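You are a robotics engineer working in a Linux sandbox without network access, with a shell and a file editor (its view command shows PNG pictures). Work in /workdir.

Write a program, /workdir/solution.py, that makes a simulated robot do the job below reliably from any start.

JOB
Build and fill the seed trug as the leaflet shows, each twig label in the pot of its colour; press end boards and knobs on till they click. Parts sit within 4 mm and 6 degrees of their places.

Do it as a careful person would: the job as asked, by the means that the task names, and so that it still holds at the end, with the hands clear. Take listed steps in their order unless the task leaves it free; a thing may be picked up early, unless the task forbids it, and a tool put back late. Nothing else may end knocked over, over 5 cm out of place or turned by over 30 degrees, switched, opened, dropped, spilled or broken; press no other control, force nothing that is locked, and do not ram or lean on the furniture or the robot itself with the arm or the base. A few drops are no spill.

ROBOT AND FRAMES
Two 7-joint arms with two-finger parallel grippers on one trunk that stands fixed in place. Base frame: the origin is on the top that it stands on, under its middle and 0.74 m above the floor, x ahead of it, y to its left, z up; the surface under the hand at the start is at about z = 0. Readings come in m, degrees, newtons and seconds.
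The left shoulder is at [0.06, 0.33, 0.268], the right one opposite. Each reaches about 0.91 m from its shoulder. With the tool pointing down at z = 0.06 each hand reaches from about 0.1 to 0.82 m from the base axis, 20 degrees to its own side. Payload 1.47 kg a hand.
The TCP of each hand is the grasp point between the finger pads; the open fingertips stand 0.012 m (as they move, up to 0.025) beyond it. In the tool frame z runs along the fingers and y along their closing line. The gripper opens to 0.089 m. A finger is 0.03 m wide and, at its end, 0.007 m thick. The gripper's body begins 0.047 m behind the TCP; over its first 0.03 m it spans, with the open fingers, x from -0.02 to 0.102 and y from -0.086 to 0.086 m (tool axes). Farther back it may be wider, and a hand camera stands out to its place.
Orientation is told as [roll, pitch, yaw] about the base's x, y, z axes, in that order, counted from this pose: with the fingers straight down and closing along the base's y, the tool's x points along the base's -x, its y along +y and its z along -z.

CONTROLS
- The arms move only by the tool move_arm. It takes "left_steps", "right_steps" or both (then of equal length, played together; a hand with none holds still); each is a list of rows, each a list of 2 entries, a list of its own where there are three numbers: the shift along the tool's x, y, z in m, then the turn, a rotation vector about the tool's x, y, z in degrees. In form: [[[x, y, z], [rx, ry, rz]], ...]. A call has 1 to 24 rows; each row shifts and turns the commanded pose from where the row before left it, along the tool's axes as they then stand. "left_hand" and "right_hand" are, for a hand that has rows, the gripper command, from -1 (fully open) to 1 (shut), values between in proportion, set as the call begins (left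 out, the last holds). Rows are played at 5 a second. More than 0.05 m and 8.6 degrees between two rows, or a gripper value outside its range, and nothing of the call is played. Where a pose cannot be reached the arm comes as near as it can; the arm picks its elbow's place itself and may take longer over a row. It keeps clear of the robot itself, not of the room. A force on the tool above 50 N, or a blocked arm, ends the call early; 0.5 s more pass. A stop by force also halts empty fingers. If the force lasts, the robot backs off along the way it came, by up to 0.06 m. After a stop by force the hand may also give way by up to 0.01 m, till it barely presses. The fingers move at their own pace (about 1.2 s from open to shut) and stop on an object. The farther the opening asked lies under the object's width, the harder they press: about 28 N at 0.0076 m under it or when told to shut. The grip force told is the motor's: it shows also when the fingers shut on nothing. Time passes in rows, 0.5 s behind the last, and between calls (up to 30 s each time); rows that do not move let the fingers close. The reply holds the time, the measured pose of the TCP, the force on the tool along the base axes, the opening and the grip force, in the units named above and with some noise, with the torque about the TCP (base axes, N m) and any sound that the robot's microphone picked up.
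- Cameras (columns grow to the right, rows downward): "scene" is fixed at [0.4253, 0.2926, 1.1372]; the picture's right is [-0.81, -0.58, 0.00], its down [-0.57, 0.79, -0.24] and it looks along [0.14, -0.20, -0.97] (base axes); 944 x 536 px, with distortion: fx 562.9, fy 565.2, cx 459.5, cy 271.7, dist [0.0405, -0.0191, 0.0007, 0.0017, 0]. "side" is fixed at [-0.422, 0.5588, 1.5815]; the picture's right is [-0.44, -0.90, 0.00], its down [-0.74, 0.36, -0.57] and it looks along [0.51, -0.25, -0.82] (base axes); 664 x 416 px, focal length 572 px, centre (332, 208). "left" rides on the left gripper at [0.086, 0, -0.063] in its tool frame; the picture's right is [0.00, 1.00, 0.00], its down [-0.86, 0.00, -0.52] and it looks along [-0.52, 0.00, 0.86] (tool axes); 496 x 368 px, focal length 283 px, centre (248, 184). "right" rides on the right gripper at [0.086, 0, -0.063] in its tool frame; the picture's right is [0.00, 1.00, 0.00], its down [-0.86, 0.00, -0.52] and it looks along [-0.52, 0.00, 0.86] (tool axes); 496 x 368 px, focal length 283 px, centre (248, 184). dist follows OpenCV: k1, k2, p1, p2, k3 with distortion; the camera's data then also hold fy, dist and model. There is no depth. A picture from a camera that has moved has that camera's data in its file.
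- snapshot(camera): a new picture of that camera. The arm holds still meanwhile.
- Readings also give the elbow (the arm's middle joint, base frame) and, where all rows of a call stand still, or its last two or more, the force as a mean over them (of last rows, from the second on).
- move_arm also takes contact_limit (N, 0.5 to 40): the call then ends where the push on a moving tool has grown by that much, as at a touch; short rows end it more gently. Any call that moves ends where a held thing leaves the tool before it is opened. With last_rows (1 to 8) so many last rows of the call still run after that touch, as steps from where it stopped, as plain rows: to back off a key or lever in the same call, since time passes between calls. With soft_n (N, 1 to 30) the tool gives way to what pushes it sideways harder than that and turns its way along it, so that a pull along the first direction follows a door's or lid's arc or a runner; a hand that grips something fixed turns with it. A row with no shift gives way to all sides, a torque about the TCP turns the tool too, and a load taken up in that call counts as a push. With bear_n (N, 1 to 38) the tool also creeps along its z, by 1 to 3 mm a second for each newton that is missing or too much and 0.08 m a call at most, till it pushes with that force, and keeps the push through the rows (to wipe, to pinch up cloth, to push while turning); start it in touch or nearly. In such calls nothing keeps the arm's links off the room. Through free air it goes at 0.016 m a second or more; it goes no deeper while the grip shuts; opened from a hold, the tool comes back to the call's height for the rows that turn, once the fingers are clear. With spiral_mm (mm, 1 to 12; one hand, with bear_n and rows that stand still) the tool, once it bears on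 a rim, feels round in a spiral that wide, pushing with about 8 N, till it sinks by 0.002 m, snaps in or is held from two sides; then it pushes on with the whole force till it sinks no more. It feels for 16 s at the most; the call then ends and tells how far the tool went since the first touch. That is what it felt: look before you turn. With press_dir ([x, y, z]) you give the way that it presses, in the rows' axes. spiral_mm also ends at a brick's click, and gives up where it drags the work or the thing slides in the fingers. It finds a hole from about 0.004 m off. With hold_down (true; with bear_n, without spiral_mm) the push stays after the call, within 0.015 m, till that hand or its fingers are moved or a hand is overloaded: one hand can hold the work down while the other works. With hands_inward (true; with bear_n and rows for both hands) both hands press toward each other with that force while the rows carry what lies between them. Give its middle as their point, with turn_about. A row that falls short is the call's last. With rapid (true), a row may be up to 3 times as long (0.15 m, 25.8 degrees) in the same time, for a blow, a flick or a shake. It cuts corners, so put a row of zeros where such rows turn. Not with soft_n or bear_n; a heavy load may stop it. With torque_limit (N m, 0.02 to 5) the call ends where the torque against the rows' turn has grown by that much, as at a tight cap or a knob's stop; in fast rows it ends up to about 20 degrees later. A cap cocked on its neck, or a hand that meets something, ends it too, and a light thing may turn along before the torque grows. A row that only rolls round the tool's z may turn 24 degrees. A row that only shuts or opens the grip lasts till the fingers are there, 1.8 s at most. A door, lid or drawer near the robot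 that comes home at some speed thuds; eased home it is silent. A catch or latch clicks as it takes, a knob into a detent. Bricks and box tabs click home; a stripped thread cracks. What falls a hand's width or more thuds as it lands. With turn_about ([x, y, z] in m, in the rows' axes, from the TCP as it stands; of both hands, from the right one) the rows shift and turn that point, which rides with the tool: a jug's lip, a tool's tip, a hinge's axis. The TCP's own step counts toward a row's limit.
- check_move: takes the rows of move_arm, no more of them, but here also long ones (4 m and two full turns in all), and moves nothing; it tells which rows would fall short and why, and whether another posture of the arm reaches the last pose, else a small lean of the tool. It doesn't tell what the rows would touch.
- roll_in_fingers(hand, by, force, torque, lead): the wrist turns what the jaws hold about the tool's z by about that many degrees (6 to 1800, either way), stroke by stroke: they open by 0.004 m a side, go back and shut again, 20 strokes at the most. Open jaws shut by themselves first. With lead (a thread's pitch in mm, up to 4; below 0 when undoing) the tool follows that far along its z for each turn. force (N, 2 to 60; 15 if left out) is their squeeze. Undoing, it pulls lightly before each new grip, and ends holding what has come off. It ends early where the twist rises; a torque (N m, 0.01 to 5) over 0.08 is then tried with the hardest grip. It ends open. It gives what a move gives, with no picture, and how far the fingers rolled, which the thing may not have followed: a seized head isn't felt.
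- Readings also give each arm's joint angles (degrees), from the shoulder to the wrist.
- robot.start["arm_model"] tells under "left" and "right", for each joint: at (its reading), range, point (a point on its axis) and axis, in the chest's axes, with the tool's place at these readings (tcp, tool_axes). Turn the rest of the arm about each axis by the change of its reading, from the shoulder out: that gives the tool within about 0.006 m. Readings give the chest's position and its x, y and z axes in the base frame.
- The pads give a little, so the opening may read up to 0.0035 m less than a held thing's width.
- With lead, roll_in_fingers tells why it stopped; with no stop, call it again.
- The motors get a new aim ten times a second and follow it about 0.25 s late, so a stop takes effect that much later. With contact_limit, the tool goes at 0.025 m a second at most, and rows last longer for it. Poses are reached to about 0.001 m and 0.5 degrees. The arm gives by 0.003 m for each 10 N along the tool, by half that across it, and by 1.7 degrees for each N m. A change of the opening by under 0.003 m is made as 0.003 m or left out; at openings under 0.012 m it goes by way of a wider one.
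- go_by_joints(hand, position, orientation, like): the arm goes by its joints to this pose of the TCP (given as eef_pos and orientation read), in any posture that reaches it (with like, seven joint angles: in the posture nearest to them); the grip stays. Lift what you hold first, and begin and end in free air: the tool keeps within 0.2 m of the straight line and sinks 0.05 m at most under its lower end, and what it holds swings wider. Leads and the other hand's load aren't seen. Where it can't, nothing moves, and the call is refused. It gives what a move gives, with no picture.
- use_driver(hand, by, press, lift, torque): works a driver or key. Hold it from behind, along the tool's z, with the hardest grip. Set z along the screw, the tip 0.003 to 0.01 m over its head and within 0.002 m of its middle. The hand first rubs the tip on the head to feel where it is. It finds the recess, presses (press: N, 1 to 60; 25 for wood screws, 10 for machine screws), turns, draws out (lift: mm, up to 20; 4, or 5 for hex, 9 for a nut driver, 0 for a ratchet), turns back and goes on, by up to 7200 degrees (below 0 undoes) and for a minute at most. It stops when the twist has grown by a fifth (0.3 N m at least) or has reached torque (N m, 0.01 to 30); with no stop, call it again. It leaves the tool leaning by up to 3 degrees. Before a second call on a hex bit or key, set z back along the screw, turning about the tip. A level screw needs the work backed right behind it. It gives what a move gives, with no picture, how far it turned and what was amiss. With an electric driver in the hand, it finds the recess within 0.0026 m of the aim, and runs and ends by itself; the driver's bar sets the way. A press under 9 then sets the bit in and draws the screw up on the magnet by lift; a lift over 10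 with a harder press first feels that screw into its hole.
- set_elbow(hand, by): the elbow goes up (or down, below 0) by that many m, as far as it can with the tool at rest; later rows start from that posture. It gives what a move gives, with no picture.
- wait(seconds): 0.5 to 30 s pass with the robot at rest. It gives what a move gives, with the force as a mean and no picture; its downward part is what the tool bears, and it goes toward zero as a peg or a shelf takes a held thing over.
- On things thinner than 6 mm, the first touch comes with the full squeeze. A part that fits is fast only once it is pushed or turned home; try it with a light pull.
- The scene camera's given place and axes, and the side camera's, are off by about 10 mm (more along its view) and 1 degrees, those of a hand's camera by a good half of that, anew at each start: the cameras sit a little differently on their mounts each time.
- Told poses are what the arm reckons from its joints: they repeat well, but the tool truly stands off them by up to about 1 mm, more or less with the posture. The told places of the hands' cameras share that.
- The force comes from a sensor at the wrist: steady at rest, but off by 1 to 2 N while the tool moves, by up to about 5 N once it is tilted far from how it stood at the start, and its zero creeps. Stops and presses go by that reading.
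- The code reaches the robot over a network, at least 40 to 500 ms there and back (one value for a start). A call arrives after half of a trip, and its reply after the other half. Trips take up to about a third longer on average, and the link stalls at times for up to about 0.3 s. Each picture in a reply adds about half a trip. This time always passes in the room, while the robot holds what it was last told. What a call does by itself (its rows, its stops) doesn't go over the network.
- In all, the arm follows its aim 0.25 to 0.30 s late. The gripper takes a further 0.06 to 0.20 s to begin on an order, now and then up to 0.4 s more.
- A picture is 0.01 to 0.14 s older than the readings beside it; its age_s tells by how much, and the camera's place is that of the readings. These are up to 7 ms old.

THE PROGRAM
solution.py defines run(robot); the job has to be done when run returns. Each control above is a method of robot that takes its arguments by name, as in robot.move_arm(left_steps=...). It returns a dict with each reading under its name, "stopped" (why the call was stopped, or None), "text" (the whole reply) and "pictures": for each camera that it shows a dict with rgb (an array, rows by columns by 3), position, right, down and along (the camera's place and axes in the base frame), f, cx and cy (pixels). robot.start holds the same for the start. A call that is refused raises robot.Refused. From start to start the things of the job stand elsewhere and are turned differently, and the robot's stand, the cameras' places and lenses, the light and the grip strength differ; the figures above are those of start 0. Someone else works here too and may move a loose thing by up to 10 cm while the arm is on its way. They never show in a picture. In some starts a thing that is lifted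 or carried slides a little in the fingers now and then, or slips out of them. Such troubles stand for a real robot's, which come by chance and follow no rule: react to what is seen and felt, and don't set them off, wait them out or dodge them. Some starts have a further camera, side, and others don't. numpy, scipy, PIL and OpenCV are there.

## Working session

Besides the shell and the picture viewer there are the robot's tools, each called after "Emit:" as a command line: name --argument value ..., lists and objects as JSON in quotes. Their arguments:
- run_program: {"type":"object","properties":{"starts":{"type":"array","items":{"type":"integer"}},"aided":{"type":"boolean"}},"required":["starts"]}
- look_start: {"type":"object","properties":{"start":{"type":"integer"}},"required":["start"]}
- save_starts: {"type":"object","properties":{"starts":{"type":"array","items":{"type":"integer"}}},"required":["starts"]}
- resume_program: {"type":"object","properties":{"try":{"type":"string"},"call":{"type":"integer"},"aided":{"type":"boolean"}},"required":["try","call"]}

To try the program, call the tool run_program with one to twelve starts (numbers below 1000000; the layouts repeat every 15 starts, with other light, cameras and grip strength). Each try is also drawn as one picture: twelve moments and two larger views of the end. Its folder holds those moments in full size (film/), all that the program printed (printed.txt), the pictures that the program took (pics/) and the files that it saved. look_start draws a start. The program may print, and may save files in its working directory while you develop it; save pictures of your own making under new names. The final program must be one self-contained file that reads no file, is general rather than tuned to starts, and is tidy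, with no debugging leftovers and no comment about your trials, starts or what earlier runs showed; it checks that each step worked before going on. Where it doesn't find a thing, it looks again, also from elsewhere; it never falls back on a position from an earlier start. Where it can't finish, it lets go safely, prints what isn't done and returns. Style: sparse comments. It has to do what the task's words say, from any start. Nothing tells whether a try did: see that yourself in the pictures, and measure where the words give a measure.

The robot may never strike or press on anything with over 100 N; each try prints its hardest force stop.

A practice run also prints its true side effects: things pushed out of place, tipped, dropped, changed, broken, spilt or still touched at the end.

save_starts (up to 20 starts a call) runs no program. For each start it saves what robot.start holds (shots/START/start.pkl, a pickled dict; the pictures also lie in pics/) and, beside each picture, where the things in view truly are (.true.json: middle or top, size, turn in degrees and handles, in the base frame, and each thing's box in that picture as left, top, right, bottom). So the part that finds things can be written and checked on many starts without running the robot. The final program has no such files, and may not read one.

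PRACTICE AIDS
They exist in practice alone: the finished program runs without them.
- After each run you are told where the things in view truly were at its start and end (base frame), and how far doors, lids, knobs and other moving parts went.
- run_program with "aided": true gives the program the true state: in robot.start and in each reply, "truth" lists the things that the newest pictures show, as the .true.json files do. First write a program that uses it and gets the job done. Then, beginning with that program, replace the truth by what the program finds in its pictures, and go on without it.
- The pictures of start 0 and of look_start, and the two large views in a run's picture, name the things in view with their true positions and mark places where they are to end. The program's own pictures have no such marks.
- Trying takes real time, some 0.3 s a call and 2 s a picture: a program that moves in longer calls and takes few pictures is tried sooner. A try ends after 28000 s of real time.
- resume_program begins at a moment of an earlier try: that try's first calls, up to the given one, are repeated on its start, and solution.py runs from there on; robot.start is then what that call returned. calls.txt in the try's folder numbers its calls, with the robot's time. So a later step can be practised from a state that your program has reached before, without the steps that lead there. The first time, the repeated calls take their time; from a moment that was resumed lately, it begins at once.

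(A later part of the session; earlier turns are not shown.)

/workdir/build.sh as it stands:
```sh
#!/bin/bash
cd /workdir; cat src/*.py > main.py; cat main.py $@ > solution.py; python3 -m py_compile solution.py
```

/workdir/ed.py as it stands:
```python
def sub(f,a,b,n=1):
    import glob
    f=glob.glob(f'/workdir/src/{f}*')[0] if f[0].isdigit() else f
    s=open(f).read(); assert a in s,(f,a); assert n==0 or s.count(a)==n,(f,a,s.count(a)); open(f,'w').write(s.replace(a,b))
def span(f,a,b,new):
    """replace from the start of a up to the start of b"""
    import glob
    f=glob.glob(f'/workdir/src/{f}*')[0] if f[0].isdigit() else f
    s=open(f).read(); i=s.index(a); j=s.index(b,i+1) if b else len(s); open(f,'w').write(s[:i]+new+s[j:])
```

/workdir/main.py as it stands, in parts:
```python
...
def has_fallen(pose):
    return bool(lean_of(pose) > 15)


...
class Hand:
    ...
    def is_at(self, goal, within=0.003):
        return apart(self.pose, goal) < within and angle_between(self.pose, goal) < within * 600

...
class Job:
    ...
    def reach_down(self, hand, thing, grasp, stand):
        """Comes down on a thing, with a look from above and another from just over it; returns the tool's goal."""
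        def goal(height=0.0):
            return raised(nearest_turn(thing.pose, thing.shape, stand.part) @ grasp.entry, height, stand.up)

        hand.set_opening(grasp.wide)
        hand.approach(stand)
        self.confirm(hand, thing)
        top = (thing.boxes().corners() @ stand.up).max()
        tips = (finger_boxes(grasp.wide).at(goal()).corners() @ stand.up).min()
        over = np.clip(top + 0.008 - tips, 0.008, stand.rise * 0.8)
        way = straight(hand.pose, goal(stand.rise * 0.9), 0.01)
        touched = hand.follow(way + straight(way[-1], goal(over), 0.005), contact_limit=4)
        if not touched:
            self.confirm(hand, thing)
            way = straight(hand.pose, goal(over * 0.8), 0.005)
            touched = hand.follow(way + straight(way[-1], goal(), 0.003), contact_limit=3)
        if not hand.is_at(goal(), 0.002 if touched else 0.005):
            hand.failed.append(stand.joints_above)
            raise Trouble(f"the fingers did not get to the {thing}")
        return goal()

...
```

View /workdir/v/a.png

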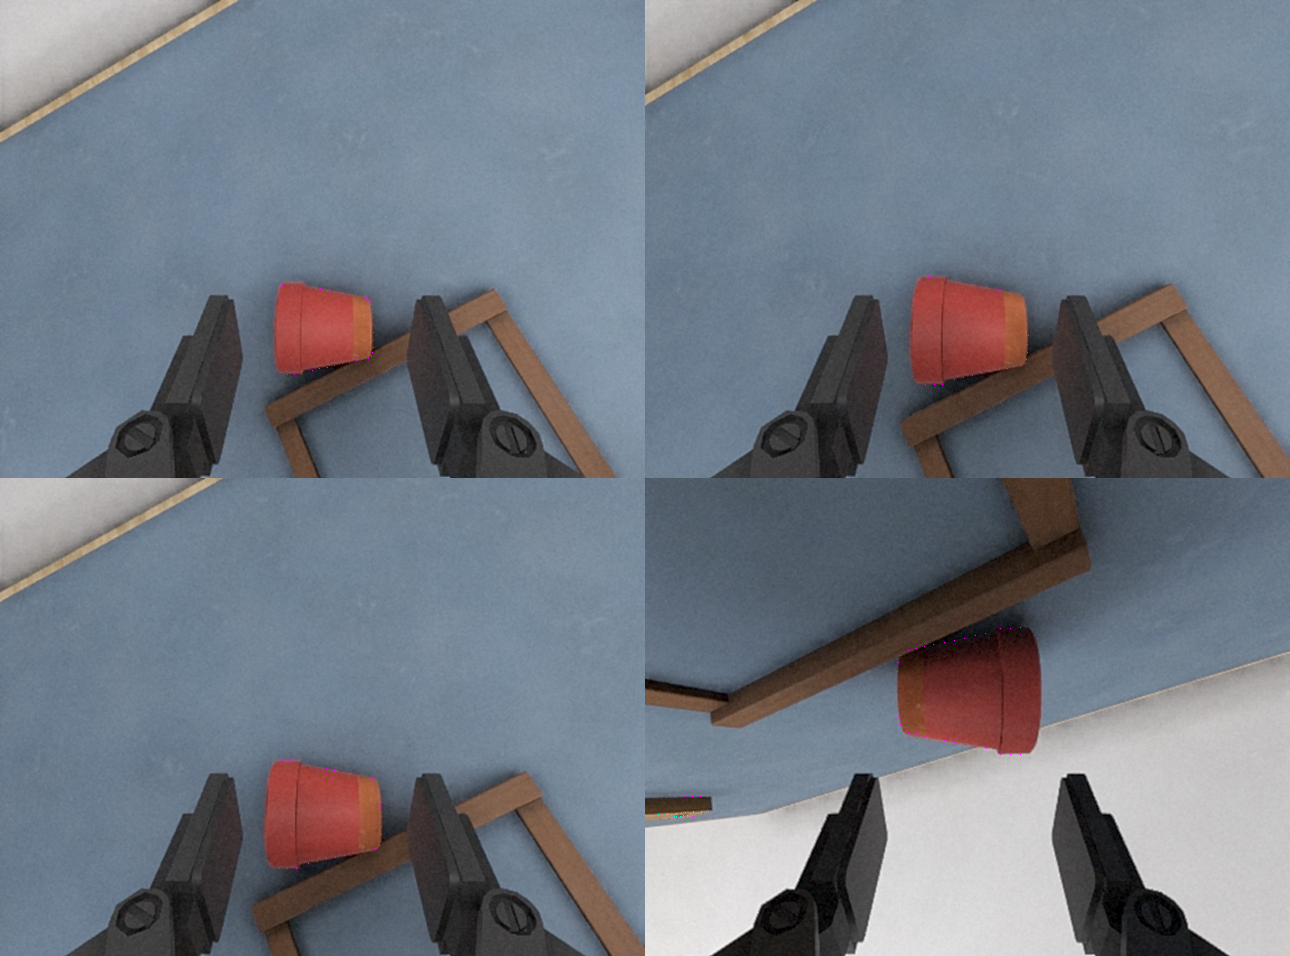

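```bash
cd /workdir && grep -n -A3 -E "^ *(40|52|64) " runs/037_start84/calls.txt | cut -c1-600 | head -20; cat src/50_hand.py
```

```text
40:40 120.2 s go_by_joints
41-41 120.5 s snapshot
42-42 120.9 s snapshot
43-43 126.5 s move_arm
--
52:52 145.3 s move_arm
53-53 145.6 s snapshot
54-54 146.0 s snapshot
55-55 147.9 s move_arm
--
64:64 167.1 s snapshot
65-65 170.4 s go_by_joints
66-66 172.6 s go_by_joints
67-67 175.1 s go_by_joints
# ---------------------------------------------------------------- moving

STILL = [[0.0, 0.0, 0.0], [0.0, 0.0, 0.0]]
ROW_SHIFT, ROW_TURN = 0.04, 8.0
SLIDING = np.array([1, 0, 1, 0, 1, 0])
LEVERS = np.array([1.0, 1.0, 0.7, 0.8, 0.4, 0.5, 0.25])


class Barred(Trouble):
    """An arm cannot get to where it was sent."""


def eased(rows):
    """Fractions along a stretch that would take this many rows at full speed, with a soft start and end."""
    steps = np.arange(int(np.ceil(rows + 1.2)))
    speed = np.minimum(1, (np.minimum(steps, steps[::-1]) + 0.6) / 1.8)
    return np.cumsum(speed) / speed.sum()


def straight(start, goal, step):
    way = untwist(inverse(start) @ goal)
    rows = max(apart(start, goal) / step, angle_between(start, goal) / ROW_TURN * ROW_SHIFT / 2 / step)
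    return [start @ twist(way * part) for part in eased(rows)]


def gaps_at(boxes, poses, obstacles, most):
    """For each pose, the gap between the boxes there and the obstacles."""
    return boxes.at(poses).gaps(obstacles, most).reshape(-1, len(boxes)).min(1)


def room(boxes, poses, obstacles, most=0.05):
    """The same, with the table as a further obstacle."""
    return np.minimum(gaps_at(boxes, poses, obstacles, most), boxes.at(poses).bottom().reshape(-1, len(boxes)).min(1))


class Hand:
    """One arm with its gripper and camera."""

    def __init__(self, bench, name):
        self.bench, self.name, self.camera = bench, name, Camera()
        self.arm = Arm(bench.state["arm_model"][name], bench.state["chest position"])
        self.held, self.grasp, self.grip, self.held_width = None, None, None, 0.0
        self.stand, self.failed = None, []
        side = np.sign(self.arm.shoulder[1])
        self.aloft = np.array([self.arm.sign * side * 66.0, -25, 0, 111, 0, 94, 0])
        self.parked = np.array([self.arm.sign * side * 66.0, -6, 0, 114, 0, 82, 0])

    def reading(self, key):
        return np.array(self.bench.state[f"{self.name}_{key}"], float)

    @property
    def other(self):
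        return next(hand for hand in self.bench.hands if hand is not self)

    @property
    def pose(self):
        pose = shift(*self.reading("eef_pos"))
        pose[:3, :3] = Rotation.from_euler("xyz", self.reading("orientation"), degrees=True).as_matrix()
        return pose @ FINGERS_DOWN

    @property
    def joints(self):
        return self.reading("joint angles")

    @property
    def opening(self):
        return float(self.reading("grip_width"))

    def body(self, joints=None):
        pose = self.pose if joints is None else self.arm.tool(joints)
        links = self.arm.links(self.joints if joints is None else joints)
        return join([*links, self.arm.column, hand_boxes(self.opening).at(pose)])

    def body_to_stay(self):
        """Its body where it stands if it holds something, else where it would wait."""
        return self.body(None if self.held else self.parked)

    def tool_boxes(self):
        boxes = hand_boxes(self.opening)
        if self.held:
            sunk = inverse(self.pose) @ raised(self.held.pose, -0.02)
            boxes += self.held.shape.boxes.at([self.grip, sunk])
        return boxes

    def take(self, thing, grasp):
        thing.rest_on(None)
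        self.held, self.grasp, self.held_width = thing, grasp, self.opening
        self.grip = inverse(self.pose) @ thing.pose @ grasp.entry @ inverse(grasp.pose)
        self.square_grip()

    def grip_slack(self):
        """How far the held part may sit off its grip; the turn of a small one is too hard to see."""
        size = np.ptp(self.held.shape.edges["point"], axis=0).max()
        return GRIPPED * [1, 1, 1, 1, min(size / 0.06, 1) ** 2, 1] if self.grasp.firm else SETTLED

    def grasp_as_held(self):
        grasp = copy.copy(self.grasp)
        grasp.pose = inverse(self.grip)
        return grasp

    def square_grip(self):
        """The flat pads leave a part only a slide along them and a turn about their closing line."""
        if self.grasp.firm:
            self.grip = twist(untwist(self.grip @ self.grasp.pose) * SLIDING) @ inverse(self.grasp.pose)
        self.held.move(self.pose @ self.grip)

    def oddness(self, poses):
        """How many samples of its outline have to speak for each of these poses of the held part, to be believed."""
        pads = self.pose @ shift(z=0.012)
        changes = poses @ inverse(self.pose @ self.grip) @ pads - pads
        aside, drop = np.linalg.norm(changes[:, :2, 3], axis=1), abs(changes[:, 2, 3])
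        return 800 * aside + 150 * drop + 25 * np.linalg.norm(changes[:, :3, 0], axis=1)

    def likely_slides(self, views, samples):
        """The poses to which the held part may have slid in the fingers that fit the views best."""
        pads = self.pose @ shift(z=0.012)
        down = unit(-UP @ pads[:3, :3] * [1, 0, 1])
        moves = np.array([[*(down * drop + np.cross(down, [0, aside, 0])), 0, np.radians(angle), 0]
                          for drop in np.arange(-0.009, 0.042, 0.0015) for aside in (0, -0.003, 0.003, -0.007, 0.007)
                          for angle in (0, -3, 3, -6, 6, -10, 10, *range(-45, -10, 5), *range(15, 50, 5))])
        poses = pads @ twist(moves) @ inverse(pads) @ self.pose @ self.grip
        masks = {view: view.free_of(view.body) for view in views}
        scores = samples * outline_scores(masks, self.held.whole(), poses, 400) - self.oddness(poses)
        chosen = []
        for k in np.argsort(-scores)[:200]:
            if all(abs((moves[k] - moves[other]) / GRIPPED).max() > 0.9 for other in chosen):
                chosen.append(k)
        return poses[chosen[:3]]

    def sight_load(self, views):
        """Measures in the views how the part sits in the fingers."""
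        thing, things = self.held, self.bench.things

        def fitted(pose):
            thing.move(pose)
            fit(views, {thing: self.grip_slack()}, things, (6, 4, 2.5, 1.5), axes={thing: self.pose})
            return thing.pose, *support(views, [thing], things)

        self.square_grip()
        tries = [fitted(thing.pose)]
        samples = max(tries[0][2], 15)
        if tries[0][1] < 0.9:
            tries += [fitted(pose) for pose in self.likely_slides(views, samples)]
        poses, shares, _ = map(np.array, zip(*tries))
        thing.move(poses[np.argmax(samples * shares - self.oddness(poses))])
        self.grip = inverse(self.pose) @ thing.pose

    def call(self, method, **arguments):
        try:
            self.bench.state = getattr(self.bench.robot, method)(**arguments)
        except self.bench.robot.Refused as refusal:
            raise Barred(f"the {self.name} arm refused a move: {refusal}") from None
        self.bench.clicks += "snap" in self.bench.state["text"]
        for hand in self.bench.hands:
            hand.mind_load(hand is self and "left the tool" in (self.bench.state["stopped"] or ""))
        return self.bench.state["stopped"]

    def mind_load(self, gone):
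        if self.held:
            self.held.move(self.pose @ self.grip)
            if gone or self.opening < self.held_width - 0.004:
                thing, self.held = self.held, None
                self.bench.lose(thing)
                raise Trouble(f"the {thing} slipped out of the {self.name} hand")

    def play(self, rows, opening=None, **options):
        if opening is not None:
            options[f"{self.name}_hand"] = float(np.clip(1 - 2 * opening / FULL_OPENING, -1, 1))
        return self.call("move_arm", **{f"{self.name}_steps": rows}, **options)

    def rows_through(self, poses):
        steps = [untwist(inverse(a) @ b) for a, b in zip([self.pose, *poses], poses)]
        return [[step[:3].tolist(), np.degrees(step[3:]).tolist()] for step in steps]

    def follow(self, poses, **options):
        """Leads the tool through the poses; returns why it stopped early, if it did."""
        for part in np.array_split(poses, -(-len(poses) // 22)):
            stopped = self.play(self.rows_through(part) + [STILL] * 2, **options)
            if stopped:
                return stopped
        return None

    def glide(self, goal, step=0.015, **options):
        return self.follow(straight(self.pose, goal, step), **options)

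    def is_at(self, goal, within=0.003):
        return apart(self.pose, goal) < within and angle_between(self.pose, goal) < within * 600

    def arrive(self, goal, within=0.002):
        """Takes up what is left of the way to the goal."""
        for _ in range(2):
            if self.is_at(goal, within) or not self.is_at(goal, 0.025) or self.glide(goal, contact_limit=4):
                break
        if not self.is_at(goal):
            raise Barred(f"the {self.name} arm fell short")

    def bear(self, force, spiral=0, rows=()):
        """Presses straight down with this force, giving way sideways or else feeling round in a spiral."""
        self.play([STILL] * (4 if rows else 8) + list(rows), bear_n=force, press_dir=(-UP @ self.pose[:3, :3]).tolist(),
                  **({"spiral_mm": spiral} if spiral else {"soft_n": 10 if rows else 1.5}))

    def set_opening(self, opening):
        if abs(opening - self.opening) > 0.002:
            self.play([STILL], opening)

    def arm_room(self, postures, obstacles, most=0.05):
        """The gap between the arm's links and the obstacles; the shoulder counts once the tall leaflet is found."""
        links = self.arm.links(postures)[0 if self.bench.all_of(LEAFLET) else 1:]
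        return np.min([np.minimum(link.gaps(obstacles, most), link.bottom()).reshape(len(postures), -1).min(1)
                       for link in links], 0)

    def robot_room(self, postures, tool, other):
        """The gap between this arm with its tool and the rest of the robot, at each posture."""
        own = gaps_at(tool, self.arm.tool(postures), MAST + other + self.arm.column + self.arm.crown, 0.06)
        return np.minimum(own, self.arm_room(postures, MAST + other, 0.06) + 0.02)

    def lifted(self, near, free):
        """Free ways up from this posture, drawn aside where need be, and back along the tool."""
        pose = self.arm.tool(near)[0]
        outward = unit((pose[:3, 3] - self.arm.shoulder) * [1, 1, 0])
        asides = [outward * pull for pull in (0, -0.03, -0.07, -0.12, -0.2, -0.3, 0.05, 0.12)]
        asides += [apply(turn("z", yaw), outward * 0.09) for yaw in (150, 210, 110, 250, 60, 300)]
        groups = [[shift(*(aside + UP * height)) @ pose for aside in asides] for height in (0.04, 0.09, 0.16, 0.24, 0.34)]
        groups += [[pose @ shift(z=-back)] for back in (0.08, 0.16) if lean_of(pose) < 165]
        ways = [[near]]
        for joints, fine in (self.arm.solve(group, near) for group in groups):
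            further = (way + [posture] for posture in joints[fine & (abs(joints[:, 6] - near[6]) < 90)]
                       for way in (ways[0], ways[-1]) if free(way[-1], posture))
            ways.extend(itertools.islice(further, 1))
        return ways

    def between(self, start, goal):
        """Postures close together on the joints' direct way."""
        poses = self.arm.tool(np.linspace(start, goal, 7))
        pace = max(apart(a, b) + angle_between(a, b) / 400 for a, b in zip(poses, poses[1:]))
        return np.linspace(start, goal, 3 + int(6 * pace / 0.02))

    def ways(self, start, goal, free):
        """Lists of postures to go by, from the most direct to ever wider detours."""
        yield [start, goal]
        ups, downs = self.lifted(start, free), self.lifted(goal, free)
        pairs = [(ups[i], downs[j]) for i, j in sorted(itertools.product(range(len(ups)), range(len(downs))), key=sum)]
        for up, down in pairs:
            yield up + down[::-1]
        for up, down in pairs:
            yield up + [np.r_[way[-1][0], self.aloft[1:6], way[-1][6]] for way in (up, down)] + down[::-1]

    def explore(self, start, goal, clear):
        """Grows a tree of random moves from either end till the two meet; returns the way, or None."""
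        def grow(tree, toward):
            path = min(tree, key=lambda path: np.linalg.norm((path[-1] - toward) * LEVERS))
            postures = self.between(path[-1], toward)
            count = np.logical_and.accumulate(clear(postures)).sum()
            if count == len(postures) or count > 3:
                tree.append(path + [toward if count == len(postures) else postures[count * 2 // 3]])
                return tree[-1]
            return path

        trees = [[start]], [[goal]]
        for turn_of in range(400):
            own, other = trees[turn_of % 2], trees[1 - turn_of % 2]
            toward = own[CHANCE.integers(len(own))][-1] + CHANCE.normal(size=7) * CHANCE.choice([3, 8, 20]) / LEVERS
            if CHANCE.random() < 0.3:
                toward[:6] = self.aloft[:6] + CHANCE.normal(size=6) * [50, 10, 0, 10, 20, 20]
            toward[2] *= 0.2
            path = grow(own, toward.clip(*self.arm.limits.T))
            back = grow(other, path[-1])
            if back[-1] is path[-1]:
                return (path + back[-2::-1])[::-1 if turn_of % 2 else 1]
        return None

    def route(self, goal, thorough):
        """Postures to go by on a free way to the goal posture, or None."""
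        start = self.joints
        tool, obstacles, other = self.tool_boxes(), self.bench.obstacles(self.held), self.other.body()
        ends = self.arm.tool([start, goal])

        def gaps(postures):
            poses = self.arm.tool(postures)
            return np.array([room(tool, poses, Boxes(), 1.0), room(tool, poses, obstacles),
                             self.arm_room(postures, obstacles), self.robot_room(postures, tool, other)])

        at_ends, verdicts = gaps(np.array([start, goal])), {}

        def clear(postures, berth):
            """The gaps asked for grow from what there is at either end."""
            poses = self.arm.tool(postures)
            away = (np.linalg.norm(poses[:, None, :3, 3] - ends[:, :3, 3], axis=2)
                    + 0.06 * np.linalg.norm(poses[:, None, :3, :3] - ends[:, :3, :3], axis=(2, 3)))
            grown = at_ends[:, None] - 0.004 + np.multiply.outer([0.3, 0.15, 0.07, 0.07], (away - 0.04).clip(0))
            return (gaps(postures) > np.minimum(grown.min(2), [[0.07], [berth], [berth], [min(berth, 0.025)]])).all(0)

        def free(a, b, berth):
            key = (frozenset((a.tobytes(), b.tobytes())), berth)
            if key not in verdicts:
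                verdicts[key] = clear(self.between(a, b), berth).all()
            return verdicts[key]

        usual, least = self.bench.berth, self.bench.berth * 0.6
        for berth, tries in ((0.045, 20), (usual, None), (least, None if thorough else 0)):
            ways = self.ways(start, goal, functools.partial(free, berth=min(berth, usual)))
            for way in itertools.islice(ways, tries):
                legs = list(zip(way, way[1:]))
                if all(free(*leg, berth) for leg in (legs[-1], *legs[:-1])):
                    return way[1:]
        path = self.explore(start, goal, functools.partial(clear, berth=least)) if thorough else None
        if not path:
            return None
        way = [0]
        while way[-1] < len(path) - 1:
            here = way[-1]
            further = (k for k in range(len(path) - 1, here + 1, -1) if free(path[here], path[k], least))
            way.append(next(further, here + 1))
        return [path[k] for k in way[1:]]

    def repose(self, joints):
        """Goes to a posture by the joints, which keeps the elbow up."""
        pose = self.arm.tool(joints)[0] @ inverse(FINGERS_DOWN)
        return self.call("go_by_joints", hand=self.name, position=pose[:3, 3].tolist(), like=joints.tolist(),
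                         orientation=Rotation.from_matrix(pose[:3, :3]).as_euler("xyz", degrees=True).tolist())

    def swing(self, goal):
        """Takes the joints' direct way to a posture, in stretches that are nearly straight."""
        postures = self.between(self.joints, goal)
        poses = self.arm.tool(postures)
        points = poses[:, :3, 3]
        bulge = np.linalg.norm(np.cross(points - points[0], unit(points[-1] - points[0])), axis=1).max()
        if bulge > 0.13 or points[:, 2].min() < points[[0, -1], 2].min() - 0.03:
            self.swing(postures.mean(0))
            self.swing(goal)
        elif abs(goal - self.joints).max() > 12 or not self.is_at(poses[-1]):
            try:
                stopped = self.repose(goal)
            except Barred:
                stopped = self.follow(poses[1:])
            if stopped:
                raise Trouble(f"the {self.name} arm was stopped on its way: {stopped}")

    def go(self, joints, make_room=True, thorough=True):
        """Goes to a posture by a free way; the other arm makes room if it has to."""
        self.withdraw()
        other = self.other
        movable = make_room and not other.held and not other.is_parked()
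        blocked = movable and self.robot_room(joints[None], self.tool_boxes(), other.body())[0] < 0.02
        way = None if blocked else self.route(joints, thorough and not movable)
        if way is None and movable:
            try:
                other.go(other.parked, False)
            except Barred:
                self.go(self.parked, False)
                other.go(other.parked, False)
            way = self.route(joints, thorough)
        if way is None:
            raise Barred(f"no free way for the {self.name} arm")
        for posture in way:
            self.swing(posture)

    def travel(self, joints, thorough=True):
        try:
            self.go(joints, thorough=thorough)
            self.arrive(self.arm.tool(joints)[0])
        except Trouble as trouble:
            if thorough or not isinstance(trouble, Barred):
                self.failed.append(joints)
            raise

    def dislike(self, joints):
        """A cost for postures like those that did not work out."""
        return sum(3.0 * ramp(abs(joints - failed).max(-1), span, 0) for failed in self.failed for span in (4, 6, 30))

    def approach(self, stand):
        self.travel(stand.joints_above)
        self.stand = stand

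    def withdraw(self):
        """Rises straight out of the stand at which the hand has worked."""
        rise = (self.stand.above - self.pose)[:3, 3] @ self.stand.up if self.stand else 0.0
        if rise > 0.003 and self.glide(raised(self.pose, rise, self.stand.up), 0.01):
            raise Trouble(f"the {self.name} hand is caught")
        self.stand = None

    def is_parked(self):
        return self.is_at(self.arm.tool(self.parked)[0], 0.02)

    def park(self):
        if not self.is_parked():
            self.go(self.parked)
```

```bash
cd /workdir && python3 - <<'E'
from ed import *
sub('80',"if not hand.is_at(goal(), 0.002 if touched else 0.005):","if not hand.is_at(goal(), 0.002 if touched and not has_fallen(thing.pose) else 0.005):")
E
./build.sh dev/00_log.py dev/exp.py && cat dev/exp.py | head -40; df -h . | tail -1; du -sh runs
```

```text
_run=run; _Job=Job; _J=[]
def Job(r):
    _J.append(_Job(r)); return _J[0]
_wrap(_Job,'prepare',lambda s,r:_pickle.dump(_freeze(s.bench),open('world.pkl','wb')))
_wrap(_Job,'inspect',lambda s,r:'done')
_wrap(Bench,'right_way_round',lambda s,r,f,v:'%s grain %.3f'%(pz(r),np.concatenate([x.grain(r,solids(s.things,f)) for x in v]).mean()))
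_build=_Job.build
def _build2(s):
    try: _build(s)
    except Trouble: raise
    except Exception: print(_tb.format_exc()[-700:]); raise
_Job.build=_build2
def run(robot):
    try:
        _run(Spy(robot)); _J[0].bench.picture(); verdict()
    except Exception: print(_tb.format_exc()[-700:])
    dump(_J[0].bench)
/dev/vda        252G  6.3G   75G   8% /
4.7G	runs
```

Emit:
run_program --starts '[86,76,80,83,85,87,88,90,99,101]' --aided true

```text
start 86: the program ran to its end; ended at 1166 s after 627 calls; force stops 0; side effects: none; picture: runs/038_start86/film.png
truly, at the start (base frame, m): trug floor middle [0.434, -0.115, 0.016], turned -106.0 degrees; side slat middle [0.673, 0.095, 0.029], turned -17.0 degrees; side slat middle [0.688, 0.145, 0.029], turned -17.0 degrees; pot plate middle [0.194, 0.025, 0.012], turned 4.0 degrees; red thumb pot middle [0.093, -0.209, 0.023], turned 171.0 degrees; red twig label middle [0.692, -0.031, 0.049], turned 11.0 degrees; yellow thumb pot middle [0.709, -0.267, 0.023], turned 166.0 degrees; yellow twig label middle [0.809, -0.007, 0.049], turned 12.0 degrees; blue thumb pot middle [0.635, -0.197, 0.023], turned -87.0 degrees; blue twig label middle [0.613, -0.046, 0.049], turned 11.0 degrees; purple thumb pot middle [0.715, -0.163, 0.023], turned -77.0 degrees; purple twig label middle [0.77, -0.015, 0.049], turned 12.0 degrees; white thumb pot middle [0.082, -0.104, 0.023], turned 125.0 degrees; white twig label middle [0.731, -0.023, 0.049], turned 12.0 degrees; green thumb pot middle [0.258, -0.181, 0.023], turned 33.0 degrees; green twig label middle [0.653, -0.039, 0.049], turned 12.0 degrees
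truly, at the end (base frame, m): trug floor middle [0.433, -0.115, 0.016], turned -106.0 degrees; side slat middle [0.5, -0.134, 0.033], turned -106.0 degrees; side slat middle [0.366, -0.095, 0.033], turned -106.0 degrees; pot plate middle [0.434, -0.115, 0.035], turned 74.0 degrees; red thumb pot middle [0.486, -0.061, 0.037], turned -67.0 degrees; red twig label middle [0.486, -0.061, 0.07], turned 77.0 degrees; yellow thumb pot middle [0.467, -0.124, 0.037], turned -128.0 degrees; yellow twig label middle [0.467, -0.124, 0.07], turned 36.0 degrees; blue thumb pot middle [0.448, -0.188, 0.037], turned -35.0 degrees; blue twig label middle [0.448, -0.188, 0.07], turned 38.0 degrees; purple thumb pot middle [0.418, -0.042, 0.037], turned -49.0 degrees; purple twig label middle [0.418, -0.042, 0.07], turned -6.0 degrees; white thumb pot middle [0.399, -0.105, 0.037], turned -159.0 degrees; white twig label middle [0.399, -0.106, 0.07], turned -28.0 degrees; green thumb pot middle [0.382, -0.17, 0.037], turned 11.0 degrees; green twig label middle [0.381, -0.17, 0.07], turned 86.0 degrees
The trug is built and filled.
TRUE board x0, slat x2 1.0/0, plate x1 1.0/0, b pot x6 1.5/0, label x6 1.2/0, andle x0, knob x0
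real 1130 s cpu 183 s

start 76: the program ran to its end; ended at 1189 s after 604 calls; force stops 0; side effects: none; picture: runs/038_start76/film.png
truly, at the start (base frame, m): trug floor middle [0.496, 0.037, 0.016], turned 174.0 degrees; side slat middle [0.193, -0.119, 0.029], turned 171.0 degrees; side slat middle [0.185, -0.17, 0.029], turned 171.0 degrees; pot plate middle [0.755, -0.022, 0.012], turned 180.0 degrees; red thumb pot middle [0.859, 0.095, 0.023], turned -100.0 degrees; red twig label middle [0.247, -0.037, 0.049], turned -180.0 degrees; yellow thumb pot middle [0.459, 0.231, 0.023], turned -129.0 degrees; yellow twig label middle [0.127, -0.038, 0.049], turned -180.0 degrees; blue thumb pot middle [0.276, 0.287, 0.023], turned -94.0 degrees; blue twig label middle [0.327, -0.037, 0.049], turned -180.0 degrees; purple thumb pot middle [0.252, 0.16, 0.023], turned 23.0 degrees; purple twig label middle [0.167, -0.038, 0.049], turned -180.0 degrees; white thumb pot middle [0.668, 0.266, 0.023], turned -144.0 degrees; white twig label middle [0.207, -0.038, 0.049], turned -180.0 degrees; green thumb pot middle [0.717, 0.145, 0.023], turned 153.0 degrees; green twig label middle [0.287, -0.037, 0.049], turned -180.0 degrees
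truly, at the end (base frame, m): trug floor middle [0.495, 0.037, 0.016], turned 174.0 degrees; side slat middle [0.488, -0.033, 0.033], turned 174.0 degrees; side slat middle [0.502, 0.107, 0.033], turned 174.0 degrees; pot plate middle [0.496, 0.037, 0.035], turned 175.0 degrees; red thumb pot middle [0.558, -0.005, 0.037], turned -120.0 degrees; red twig label middle [0.558, -0.005, 0.07], turned -177.0 degrees; yellow thumb pot middle [0.493, 0.003, 0.037], turned 79.0 degrees; yellow twig label middle [0.493, 0.003, 0.07], turned -165.0 degrees; blue thumb pot middle [0.426, 0.009, 0.037], turned 138.0 degrees; blue twig label middle [0.426, 0.009, 0.07], turned -146.0 degrees; purple thumb pot middle [0.565, 0.067, 0.037], turned -5.0 degrees; purple twig label middle [0.565, 0.068, 0.07], turned -140.0 degrees; white thumb pot middle [0.499, 0.073, 0.037], turned 128.0 degrees; white twig label middle [0.499, 0.073, 0.07], turned -134.0 degrees; green thumb pot middle [0.433, 0.078, 0.037], turned 176.0 degrees; green twig label middle [0.433, 0.079, 0.07], turned -119.0 degrees
knob: the knob is no longer over its place
The trug is built and filled.
TRUE board x0, slat x2 0.6/0, plate x1 1.0/0, b pot x6 2.2/0, label x6 3.2/0, andle x0, knob x0
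real 1095 s cpu 181 s

start 80: the program ran to its end; ended at 1297 s after 644 calls; force stops 0; side effects: none; picture: runs/038_start80/film.png
truly, at the start (base frame, m): trug floor middle [0.425, -0.017, 0.016], turned -3.0 degrees; side slat middle [0.713, 0.062, 0.029], turned -9.0 degrees; side slat middle [0.721, 0.114, 0.029], turned -9.0 degrees; pot plate middle [0.164, 0.023, 0.012], turned 6.0 degrees; red thumb pot middle [0.011, -0.114, 0.023], turned -25.0 degrees; red twig label middle [0.701, -0.043, 0.049], turned 5.0 degrees; yellow thumb pot middle [0.431, -0.192, 0.023], turned -23.0 degrees; yellow twig label middle [0.821, -0.032, 0.049], turned 5.0 degrees; blue thumb pot middle [0.536, -0.23, 0.023], turned -35.0 degrees; blue twig label middle [0.621, -0.051, 0.049], turned 5.0 degrees; purple thumb pot middle [0.779, -0.255, 0.023], turned 0.0 degrees; purple twig label middle [0.781, -0.036, 0.049], turned 5.0 degrees; white thumb pot middle [0.213, -0.169, 0.023], turned -144.0 degrees; white twig label middle [0.741, -0.04, 0.049], turned 5.0 degrees; green thumb pot middle [0.181, -0.304, 0.023], turned 55.0 degrees; green twig label middle [0.661, -0.047, 0.049], turned 5.0 degrees
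truly, at the end (base frame, m): trug floor middle [0.425, -0.017, 0.016], turned -3.0 degrees; side slat middle [0.422, -0.087, 0.033], turned -2.0 degrees; side slat middle [0.428, 0.054, 0.033], turned -3.0 degrees; pot plate middle [0.425, -0.017, 0.035], turned -3.0 degrees; red thumb pot middle [0.36, 0.022, 0.037], turned -7.0 degrees; red twig label middle [0.359, 0.021, 0.07], turned 14.0 degrees; yellow thumb pot middle [0.426, 0.018, 0.037], turned -11.0 degrees; yellow twig label middle [0.426, 0.018, 0.07], turned 8.0 degrees; blue thumb pot middle [0.492, 0.016, 0.037], turned 46.0 degrees; blue twig label middle [0.493, 0.016, 0.07], turned 87.0 degrees; purple thumb pot middle [0.357, -0.05, 0.037], turned 136.0 degrees; purple twig label middle [0.357, -0.049, 0.07], turned 145.0 degrees; white thumb pot middle [0.423, -0.05, 0.037], turned -152.0 degrees; white twig label middle [0.424, -0.05, 0.07], turned 7.0 degrees; green thumb pot middle [0.491, -0.054, 0.037], turned -151.0 degrees; green twig label middle [0.491, -0.054, 0.07], turned 27.0 degrees
handle: the handle slipped out of the right hand
handle: the handle cannot be put in as it is held
The trug is built and filled.
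TRUE board x0, slat x2 1.2/0, plate x1 0.0/0, b pot x6 2.4/0, label x6 2.4/0, andle x0, knob x0
real 1175 s cpu 214 s

start 83: the program ran to its end; ended at 1208 s after 644 calls; force stops 0; side effects: none; picture: runs/038_start83/film.png
truly, at the start (base frame, m): trug floor middle [0.59, 0.025, 0.016], turned -180.0 degrees; side slat middle [0.254, -0.045, 0.029], turned -172.0 degrees; side slat middle [0.261, -0.096, 0.029], turned -172.0 degrees; pot plate middle [0.857, -0.007, 0.012], turned 153.0 degrees; red thumb pot middle [0.865, 0.176, 0.023], turned 108.0 degrees; red twig label middle [0.295, 0.034, 0.049], turned 178.0 degrees; yellow thumb pot middle [0.372, 0.204, 0.023], turned -154.0 degrees; yellow twig label middle [0.175, 0.038, 0.049], turned 178.0 degrees; blue thumb pot middle [0.31, 0.124, 0.023], turned -96.0 degrees; blue twig label middle [0.375, 0.032, 0.049], turned 178.0 degrees; purple thumb pot middle [0.282, -0.217, 0.023], turned 77.0 degrees; purple twig label middle [0.215, 0.037, 0.049], turned 178.0 degrees; white thumb pot middle [0.41, 0.119, 0.023], turned -133.0 degrees; white twig label middle [0.255, 0.036, 0.049], turned 178.0 degrees; green thumb pot middle [0.555, 0.167, 0.023], turned -87.0 degrees; green twig label middle [0.335, 0.033, 0.049], turned 178.0 degrees
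truly, at the end (base frame, m): trug floor middle [0.589, 0.024, 0.016], turned -180.0 degrees; side slat middle [0.59, 0.094, 0.033], turned 0.0 degrees; side slat middle [0.589, -0.046, 0.033], turned -180.0 degrees; pot plate middle [0.589, 0.024, 0.035], turned 180.0 degrees; red thumb pot middle [0.655, -0.01, 0.037], turned 78.0 degrees; red twig label middle [0.655, -0.01, 0.07], turned -106.0 degrees; yellow thumb pot middle [0.589, -0.011, 0.037], turned 158.0 degrees; yellow twig label middle [0.589, -0.01, 0.07], turned 120.0 degrees; blue thumb pot middle [0.523, -0.011, 0.037], turned -69.0 degrees; blue twig label middle [0.522, -0.011, 0.07], turned 99.0 degrees; purple thumb pot middle [0.654, 0.059, 0.037], turned 124.0 degrees; purple twig label middle [0.653, 0.058, 0.07], turned -173.0 degrees; white thumb pot middle [0.589, 0.06, 0.037], turned -159.0 degrees; white twig label middle [0.589, 0.061, 0.07], turned 127.0 degrees; green thumb pot middle [0.522, 0.059, 0.037], turned -122.0 degrees; green twig label middle [0.522, 0.058, 0.07], turned 127.0 degrees
The trug is built and filled.
TRUE board x0, slat x2 1.1/0, plate x1 0.0/0, b pot x6 1.0/0, label x6 2.2/0, andle x0, knob x0
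real 1151 s cpu 206 s

start 85: the program ran to its end; ended at 1292 s after 655 calls; force stops 0; side effects: none; picture: runs/038_start85/film.png
truly, at the start (base frame, m): trug floor middle [0.486, 0.111, 0.016], turned -74.0 degrees; side slat middle [0.185, -0.118, 0.029], turned -178.0 degrees; side slat middle [0.187, -0.17, 0.029], turned -178.0 degrees; pot plate middle [0.802, -0.015, 0.012], turned 170.0 degrees; red thumb pot middle [0.87, 0.284, 0.023], turned -122.0 degrees; red twig label middle [0.224, -0.023, 0.049], turned 174.0 degrees; yellow thumb pot middle [0.233, 0.292, 0.023], turned -61.0 degrees; yellow twig label middle [0.104, -0.012, 0.049], turned 174.0 degrees; blue thumb pot middle [0.331, 0.064, 0.023], turned 1.0 degrees; blue twig label middle [0.303, -0.031, 0.049], turned 174.0 degrees; purple thumb pot middle [0.239, 0.094, 0.023], turned -123.0 degrees; purple twig label middle [0.144, -0.016, 0.049], turned 174.0 degrees; white thumb pot middle [0.668, 0.186, 0.023], turned 145.0 degrees; white twig label middle [0.184, -0.02, 0.049], turned 174.0 degrees; green thumb pot middle [0.69, 0.314, 0.023], turned 147.0 degrees; green twig label middle [0.264, -0.027, 0.049], turned 174.0 degrees
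truly, at the end (base frame, m): trug floor middle [0.486, 0.111, 0.016], turned -76.0 degrees; side slat middle [0.554, 0.128, 0.033], turned -76.0 degrees; side slat middle [0.418, 0.093, 0.033], turned -76.0 degrees; pot plate middle [0.486, 0.111, 0.035], turned 105.0 degrees; red thumb pot middle [0.505, 0.182, 0.037], turned -46.0 degrees; red twig label middle [0.505, 0.182, 0.07], turned -167.0 degrees; yellow thumb pot middle [0.52, 0.12, 0.037], turned 145.0 degrees; yellow twig label middle [0.52, 0.121, 0.07], turned 169.0 degrees; blue thumb pot middle [0.537, 0.055, 0.037], turned -68.0 degrees; blue twig label middle [0.537, 0.055, 0.07], turned 176.0 degrees; purple thumb pot middle [0.436, 0.166, 0.037], turned 143.0 degrees; purple twig label middle [0.436, 0.165, 0.07], turned -140.0 degrees; white thumb pot middle [0.451, 0.102, 0.037], turned 140.0 degrees; white twig label middle [0.451, 0.102, 0.07], turned -139.0 degrees; green thumb pot middle [0.469, 0.038, 0.037], turned 86.0 degrees; green twig label middle [0.469, 0.039, 0.07], turned -154.0 degrees
handle: the handle is no longer over its place
The trug is built and filled.
TRUE board x0, slat x2 1.1/0, plate x1 0.0/0, b pot x6 1.8/0, label x6 1.8/0, andle x0, knob x0
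real 1212 s cpu 201 s

start 87: the program ran to its end; ended at 142 s after 59 calls; force stops 0; side effects: none; picture: runs/038_start87/film.png
truly, at the start (base frame, m): trug floor middle [0.478, 0.02, 0.016], turned -178.0 degrees; side slat middle [0.208, -0.049, 0.029], turned 172.0 degrees; side slat middle [0.201, -0.101, 0.029], turned 172.0 degrees; pot plate middle [0.79, -0.004, 0.012], turned 164.0 degrees; red thumb pot middle [0.822, 0.213, 0.023], turned 95.0 degrees; red twig label middle [0.226, 0.027, 0.049], turned 174.0 degrees; yellow thumb pot middle [0.385, 0.18, 0.023], turned -106.0 degrees; yellow twig label middle [0.106, 0.039, 0.049], turned 174.0 degrees; blue thumb pot middle [0.197, 0.218, 0.023], turned -119.0 degrees; blue twig label middle [0.305, 0.019, 0.049], turned 174.0 degrees; purple thumb pot middle [0.088, 0.117, 0.023], turned 16.0 degrees; purple twig label middle [0.146, 0.035, 0.049], turned 174.0 degrees; white thumb pot middle [0.622, 0.237, 0.023], turned -128.0 degrees; white twig label middle [0.186, 0.031, 0.049], turned 174.0 degrees; green thumb pot middle [0.488, 0.244, 0.023], turned 174.0 degrees; green twig label middle [0.265, 0.023, 0.049], turned 174.0 degrees
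truly, at the end (base frame, m): trug floor middle [0.478, 0.02, 0.016], turned -178.0 degrees; side slat middle [0.208, -0.049, 0.029], turned 172.0 degrees; side slat middle [0.201, -0.101, 0.029], turned 172.0 degrees; pot plate middle [0.79, -0.004, 0.012], turned 164.0 degrees; red thumb pot middle [0.822, 0.213, 0.023], turned 95.0 degrees; red twig label middle [0.226, 0.027, 0.049], turned 174.0 degrees; yellow thumb pot middle [0.385, 0.18, 0.023], turned -106.0 degrees; yellow twig label middle [0.106, 0.039, 0.049], turned 174.0 degrees; blue thumb pot middle [0.197, 0.218, 0.023], turned -119.0 degrees; blue twig label middle [0.305, 0.019, 0.049], turned 174.0 degrees; purple thumb pot middle [0.088, 0.117, 0.023], turned 16.0 degrees; purple twig label middle [0.146, 0.035, 0.049], turned 174.0 degrees; white thumb pot middle [0.622, 0.237, 0.023], turned -128.0 degrees; white twig label middle [0.186, 0.031, 0.049], turned 174.0 degrees; green thumb pot middle [0.488, 0.244, 0.023], turned 174.0 degrees; green twig label middle [0.265, 0.023, 0.049], turned 174.0 degrees
handle: the fingers missed the handle
hing, around, seats) for around in spots()):
               ~~~~~~~~~~~~~~~~~^^^^^^^^^^^^^^^^^^^^^^
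  File "solution.py", line 1580, in search_round
    share, pose, _ = self.spot(thing, views, around, seats) if len(views) > 1 else (0, None, None)
                     ~~~~~~~~~^^^^^^^^^^^^^^^^^^^^^^^^^^^^^
  File "solution.py", line 2533, in g
    t=_time.process_time(); r=f(self,*a,**k); m=show(self,r,*a,**k)
                              ~^^^^^^^^^^^^^
  File "solution.py", line 1553, in spot
    guesses = [(carrier.pose @ seat, NUDGED, carrier) for carrier, seat in self.free_seats(thing.shape) + seats]
                ^^^^^^^^^^^^
AttributeError: 'NoneType' object has no attribute 'pose'

Stopped: 'NoneType' object has no attribute 'pose'.
Not done: end board, end board, slat, slat, pot plate, red pot, yellow pot, blue pot, purple pot, white pot, green pot, red label, yellow label, blue label, purple label, white label, green label, handle, knob, knob.
real 220 s cpu 48 s

start 88: the program ran to its end; ended at 1319 s after 674 calls; force stops 0; side effects: none; picture: runs/038_start88/film.png
truly, at the start (base frame, m): trug floor middle [0.602, 0.011, 0.016], turned 178.0 degrees; side slat middle [0.3, -0.044, 0.029], turned -171.0 degrees; side slat middle [0.309, -0.095, 0.029], turned -171.0 degrees; pot plate middle [0.864, 0.022, 0.012], turned 169.0 degrees; red thumb pot middle [0.733, 0.185, 0.023], turned 136.0 degrees; red twig label middle [0.285, 0.038, 0.049], turned 179.0 degrees; yellow thumb pot middle [0.36, 0.104, 0.023], turned 86.0 degrees; yellow twig label middle [0.165, 0.04, 0.049], turned 179.0 degrees; blue thumb pot middle [0.433, 0.032, 0.023], turned 93.0 degrees; blue twig label middle [0.365, 0.037, 0.049], turned 179.0 degrees; purple thumb pot middle [0.392, 0.249, 0.023], turned -86.0 degrees; purple twig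 label middle [0.205, 0.039, 0.049], turned 179.0 degrees; white thumb pot middle [0.497, 0.216, 0.023], turned -116.0 degrees; white twig label middle [0.245, 0.038, 0.049], turned 179.0 degrees; green thumb pot middle [0.579, 0.155, 0.023], turned 88.0 degrees; green twig label middle [0.325, 0.037, 0.049], turned 179.0 degrees
truly, at the end (base frame, m): trug floor middle [0.602, 0.01, 0.016], turned 178.0 degrees; side slat middle [0.6, -0.059, 0.033], turned 178.0 degrees; side slat middle [0.603, 0.08, 0.033], turned -2.0 degrees; pot plate middle [0.602, 0.01, 0.035], turned 178.0 degrees; red thumb pot middle [0.666, -0.027, 0.037], turned 115.0 degrees; red twig label middle [0.665, -0.028, 0.07], turned -94.0 degrees; yellow thumb pot middle [0.601, -0.024, 0.037], turned 34.0 degrees; yellow twig label middle [0.601, -0.025, 0.07], turned 91.0 degrees; blue thumb pot middle [0.533, -0.023, 0.037], turned 75.0 degrees; blue twig label middle [0.533, -0.023, 0.07], turned 175.0 degrees; purple thumb pot middle [0.669, 0.044, 0.037], turned -124.0 degrees; purple twig label middle [0.669, 0.043, 0.07], turned -165.0 degrees; white thumb pot middle [0.603, 0.046, 0.037], turned 169.0 degrees; white twig label middle [0.603, 0.046, 0.07], turned 176.0 degrees; green thumb pot middle [0.536, 0.047, 0.037], turned -161.0 degrees; green twig label middle [0.536, 0.046, 0.07], turned 179.0 degrees
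knob: the knob is not where it was
knob: the knob is not where it was
The trug is built and filled.
TRUE board x0, slat x2 1.5/0, plate x1 0.0/0, b pot x6 1.8/0, label x6 1.9/0, andle x0, knob x0
real 1249 s cpu 261 s

start 90: the program ran to its end; ended at 1342 s after 689 calls; force stops 0; side effects: none; picture: runs/038_start90/film.png
truly, at the start (base frame, m): trug floor middle [0.509, 0.02, 0.016], turned 0.0 degrees; side slat middle [0.189, -0.046, 0.029], turned 174.0 degrees; side slat middle [0.183, -0.098, 0.029], turned 174.0 degrees; pot plate middle [0.772, -0.035, 0.012], turned 177.0 degrees; red thumb pot middle [0.835, 0.201, 0.023], turned 154.0 degrees; red twig label middle [0.207, 0.035, 0.049], turned 173.0 degrees; yellow thumb pot middle [0.1, 0.133, 0.023], turned -73.0 degrees; yellow twig label middle [0.088, 0.05, 0.049], turned 173.0 degrees; blue thumb pot middle [0.229, -0.213, 0.023], turned -89.0 degrees; blue twig label middle [0.286, 0.025, 0.049], turned 173.0 degrees; purple thumb pot middle [0.216, 0.153, 0.023], turned 89.0 degrees; purple twig label middle [0.128, 0.045, 0.049], turned 173.0 degrees; white thumb pot middle [0.503, 0.222, 0.023], turned 51.0 degrees; white twig label middle [0.167, 0.04, 0.049], turned 173.0 degrees; green thumb pot middle [0.62, 0.287, 0.023], turned 168.0 degrees; green twig label middle [0.247, 0.03, 0.049], turned 173.0 degrees
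truly, at the end (base frame, m): trug floor middle [0.508, 0.019, 0.016], turned 0.0 degrees; side slat middle [0.508, 0.089, 0.033], turned -180.0 degrees; side slat middle [0.509, -0.051, 0.033], turned -180.0 degrees; pot plate middle [0.508, 0.018, 0.035], turned 180.0 degrees; red thumb pot middle [0.441, 0.052, 0.037], turned -15.0 degrees; red twig label middle [0.441, 0.051, 0.07], turned -107.0 degrees; yellow thumb pot middle [0.508, 0.054, 0.037], turned -128.0 degrees; yellow twig label middle [0.508, 0.054, 0.07], turned -168.0 degrees; blue thumb pot middle [0.574, 0.055, 0.037], turned 124.0 degrees; blue twig label middle [0.575, 0.054, 0.07], turned 92.0 degrees; purple thumb pot middle [0.441, -0.018, 0.037], turned 36.0 degrees; purple twig label middle [0.441, -0.019, 0.07], turned 103.0 degrees; white thumb pot middle [0.509, -0.017, 0.037], turned 66.0 degrees; white twig label middle [0.509, -0.017, 0.07], turned 116.0 degrees; green thumb pot middle [0.574, -0.017, 0.037], turned 77.0 degrees; green twig label middle [0.574, -0.017, 0.07], turned 121.0 degrees
pot plate: the pot plate is no longer over its place
pot plate: the pot plate cannot be put in as it is held
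pot plate: the pot plate does not sit right
The trug is built and filled.
TRUE board x0, slat x2 1.1/0, plate x1 1.0/0, b pot x6 2.2/0, label x6 3.2/0, andle x0, knob x0
real 1248 s cpu 212 s

start 99: the program ran to its end; ended at 1149 s after 614 calls; force stops 0; side effects: none; picture: runs/038_start99/film.png
truly, at the start (base frame, m): trug floor middle [0.491, 0.013, 0.016], turned 178.0 degrees; side slat middle [0.191, -0.032, 0.029], turned -180.0 degrees; side slat middle [0.191, -0.084, 0.029], turned -180.0 degrees; pot plate middle [0.75, -0.021, 0.012], turned -176.0 degrees; red thumb pot middle [0.661, 0.201, 0.023], turned 11.0 degrees; red twig label middle [0.23, 0.02, 0.049], turned 180.0 degrees; yellow thumb pot middle [0.571, 0.148, 0.023], turned 173.0 degrees; yellow twig label middle [0.11, 0.02, 0.049], turned 180.0 degrees; blue thumb pot middle [0.287, 0.117, 0.023], turned 40.0 degrees; blue twig label middle [0.31, 0.02, 0.049], turned 180.0 degrees; purple thumb pot middle [0.197, 0.177, 0.023], turned -45.0 degrees; purple twig label middle [0.15, 0.02, 0.049], turned 180.0 degrees; white thumb pot middle [0.796, 0.168, 0.023], turned 137.0 degrees; white twig label middle [0.19, 0.02, 0.049], turned 180.0 degrees; green thumb pot middle [0.665, -0.146, 0.023], turned 65.0 degrees; green twig label middle [0.27, 0.02, 0.049], turned 180.0 degrees
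truly, at the end (base frame, m): trug floor middle [0.491, 0.013, 0.016], turned 177.0 degrees; side slat middle [0.494, 0.082, 0.033], turned 177.0 degrees; side slat middle [0.488, -0.058, 0.033], turned 177.0 degrees; pot plate middle [0.49, 0.013, 0.035], turned 177.0 degrees; red thumb pot middle [0.555, -0.025, 0.037], turned -57.0 degrees; red twig label middle [0.555, -0.025, 0.07], turned -127.0 degrees; yellow thumb pot middle [0.488, -0.024, 0.037], turned -146.0 degrees; yellow twig label middle [0.488, -0.024, 0.07], turned -175.0 degrees; blue thumb pot middle [0.423, -0.02, 0.037], turned 64.0 degrees; blue twig label middle [0.422, -0.02, 0.07], turned 151.0 degrees; purple thumb pot middle [0.557, 0.043, 0.037], turned -76.0 degrees; purple twig label middle [0.557, 0.042, 0.07], turned 130.0 degrees; white thumb pot middle [0.493, 0.049, 0.037], turned 43.0 degrees; white twig label middle [0.492, 0.049, 0.07], turned 162.0 degrees; green thumb pot middle [0.427, 0.051, 0.037], turned 106.0 degrees; green twig label middle [0.427, 0.051, 0.07], turned 151.0 degrees
The trug is built and filled.
TRUE board x0, slat x2 1.4/0, plate x1 1.0/0, b pot x6 2.4/0, label x6 3.0/0, andle x0, knob x0
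real 1078 s cpu 172 s

start 101: the program ran to its end; ended at 1274 s after 623 calls; force stops 0; side effects: none; picture: runs/038_start101/film.png
truly, at the start (base frame, m): trug floor middle [0.434, -0.115, 0.016], turned -106.0 degrees; side slat middle [0.673, 0.095, 0.029], turned -17.0 degrees; side slat middle [0.688, 0.145, 0.029], turned -17.0 degrees; pot plate middle [0.194, 0.025, 0.012], turned 4.0 degrees; red thumb pot middle [0.093, -0.209, 0.023], turned 171.0 degrees; red twig label middle [0.692, -0.031, 0.049], turned 11.0 degrees; yellow thumb pot middle [0.709, -0.267, 0.023], turned 166.0 degrees; yellow twig label middle [0.809, -0.007, 0.049], turned 12.0 degrees; blue thumb pot middle [0.635, -0.197, 0.023], turned -87.0 degrees; blue twig label middle [0.613, -0.046, 0.049], turned 11.0 degrees; purple thumb pot middle [0.715, -0.163, 0.023], turned -77.0 degrees; purple twig label middle [0.77, -0.015, 0.049], turned 12.0 degrees; white thumb pot middle [0.082, -0.104, 0.023], turned 125.0 degrees; white twig label middle [0.731, -0.023, 0.049], turned 12.0 degrees; green thumb pot middle [0.258, -0.181, 0.023], turned 33.0 degrees; green twig label middle [0.653, -0.039, 0.049], turned 12.0 degrees
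truly, at the end (base frame, m): trug floor middle [0.433, -0.113, 0.016], turned -106.0 degrees; side slat middle [0.366, -0.093, 0.033], turned -106.0 degrees; side slat middle [0.501, -0.132, 0.033], turned -106.0 degrees; pot plate middle [0.434, -0.113, 0.035], turned -107.0 degrees; red thumb pot middle [0.486, -0.059, 0.037], turned -71.0 degrees; red twig label middle [0.485, -0.058, 0.07], turned 77.0 degrees; yellow thumb pot middle [0.467, -0.122, 0.037], turned 161.0 degrees; yellow twig label middle [0.467, -0.122, 0.07], turned 37.0 degrees; blue thumb pot middle [0.448, -0.185, 0.037], turned -51.0 degrees; blue twig label middle [0.448, -0.185, 0.07], turned 45.0 degrees; purple thumb pot middle [0.418, -0.039, 0.037], turned -103.0 degrees; purple twig label middle [0.42, -0.039, 0.07], turned 7.0 degrees; white thumb pot middle [0.4, -0.103, 0.037], turned -168.0 degrees; white twig label middle [0.4, -0.103, 0.07], turned 4.0 degrees; green thumb pot middle [0.382, -0.165, 0.037], turned 15.0 degrees; green twig label middle [0.382, -0.165, 0.07], turned -55.0 degrees
green label: the right arm was stopped on its way: stopped (right hand): the held thing left the tool; the commanded pose is now the measured one
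The trug is built and filled.
TRUE board x0, slat x2 1.0/0, plate x1 1.0/0, b pot x6 2.0/0, label x6 2.6/3, andle x0, knob x0
real 1163 s cpu 182 s
```

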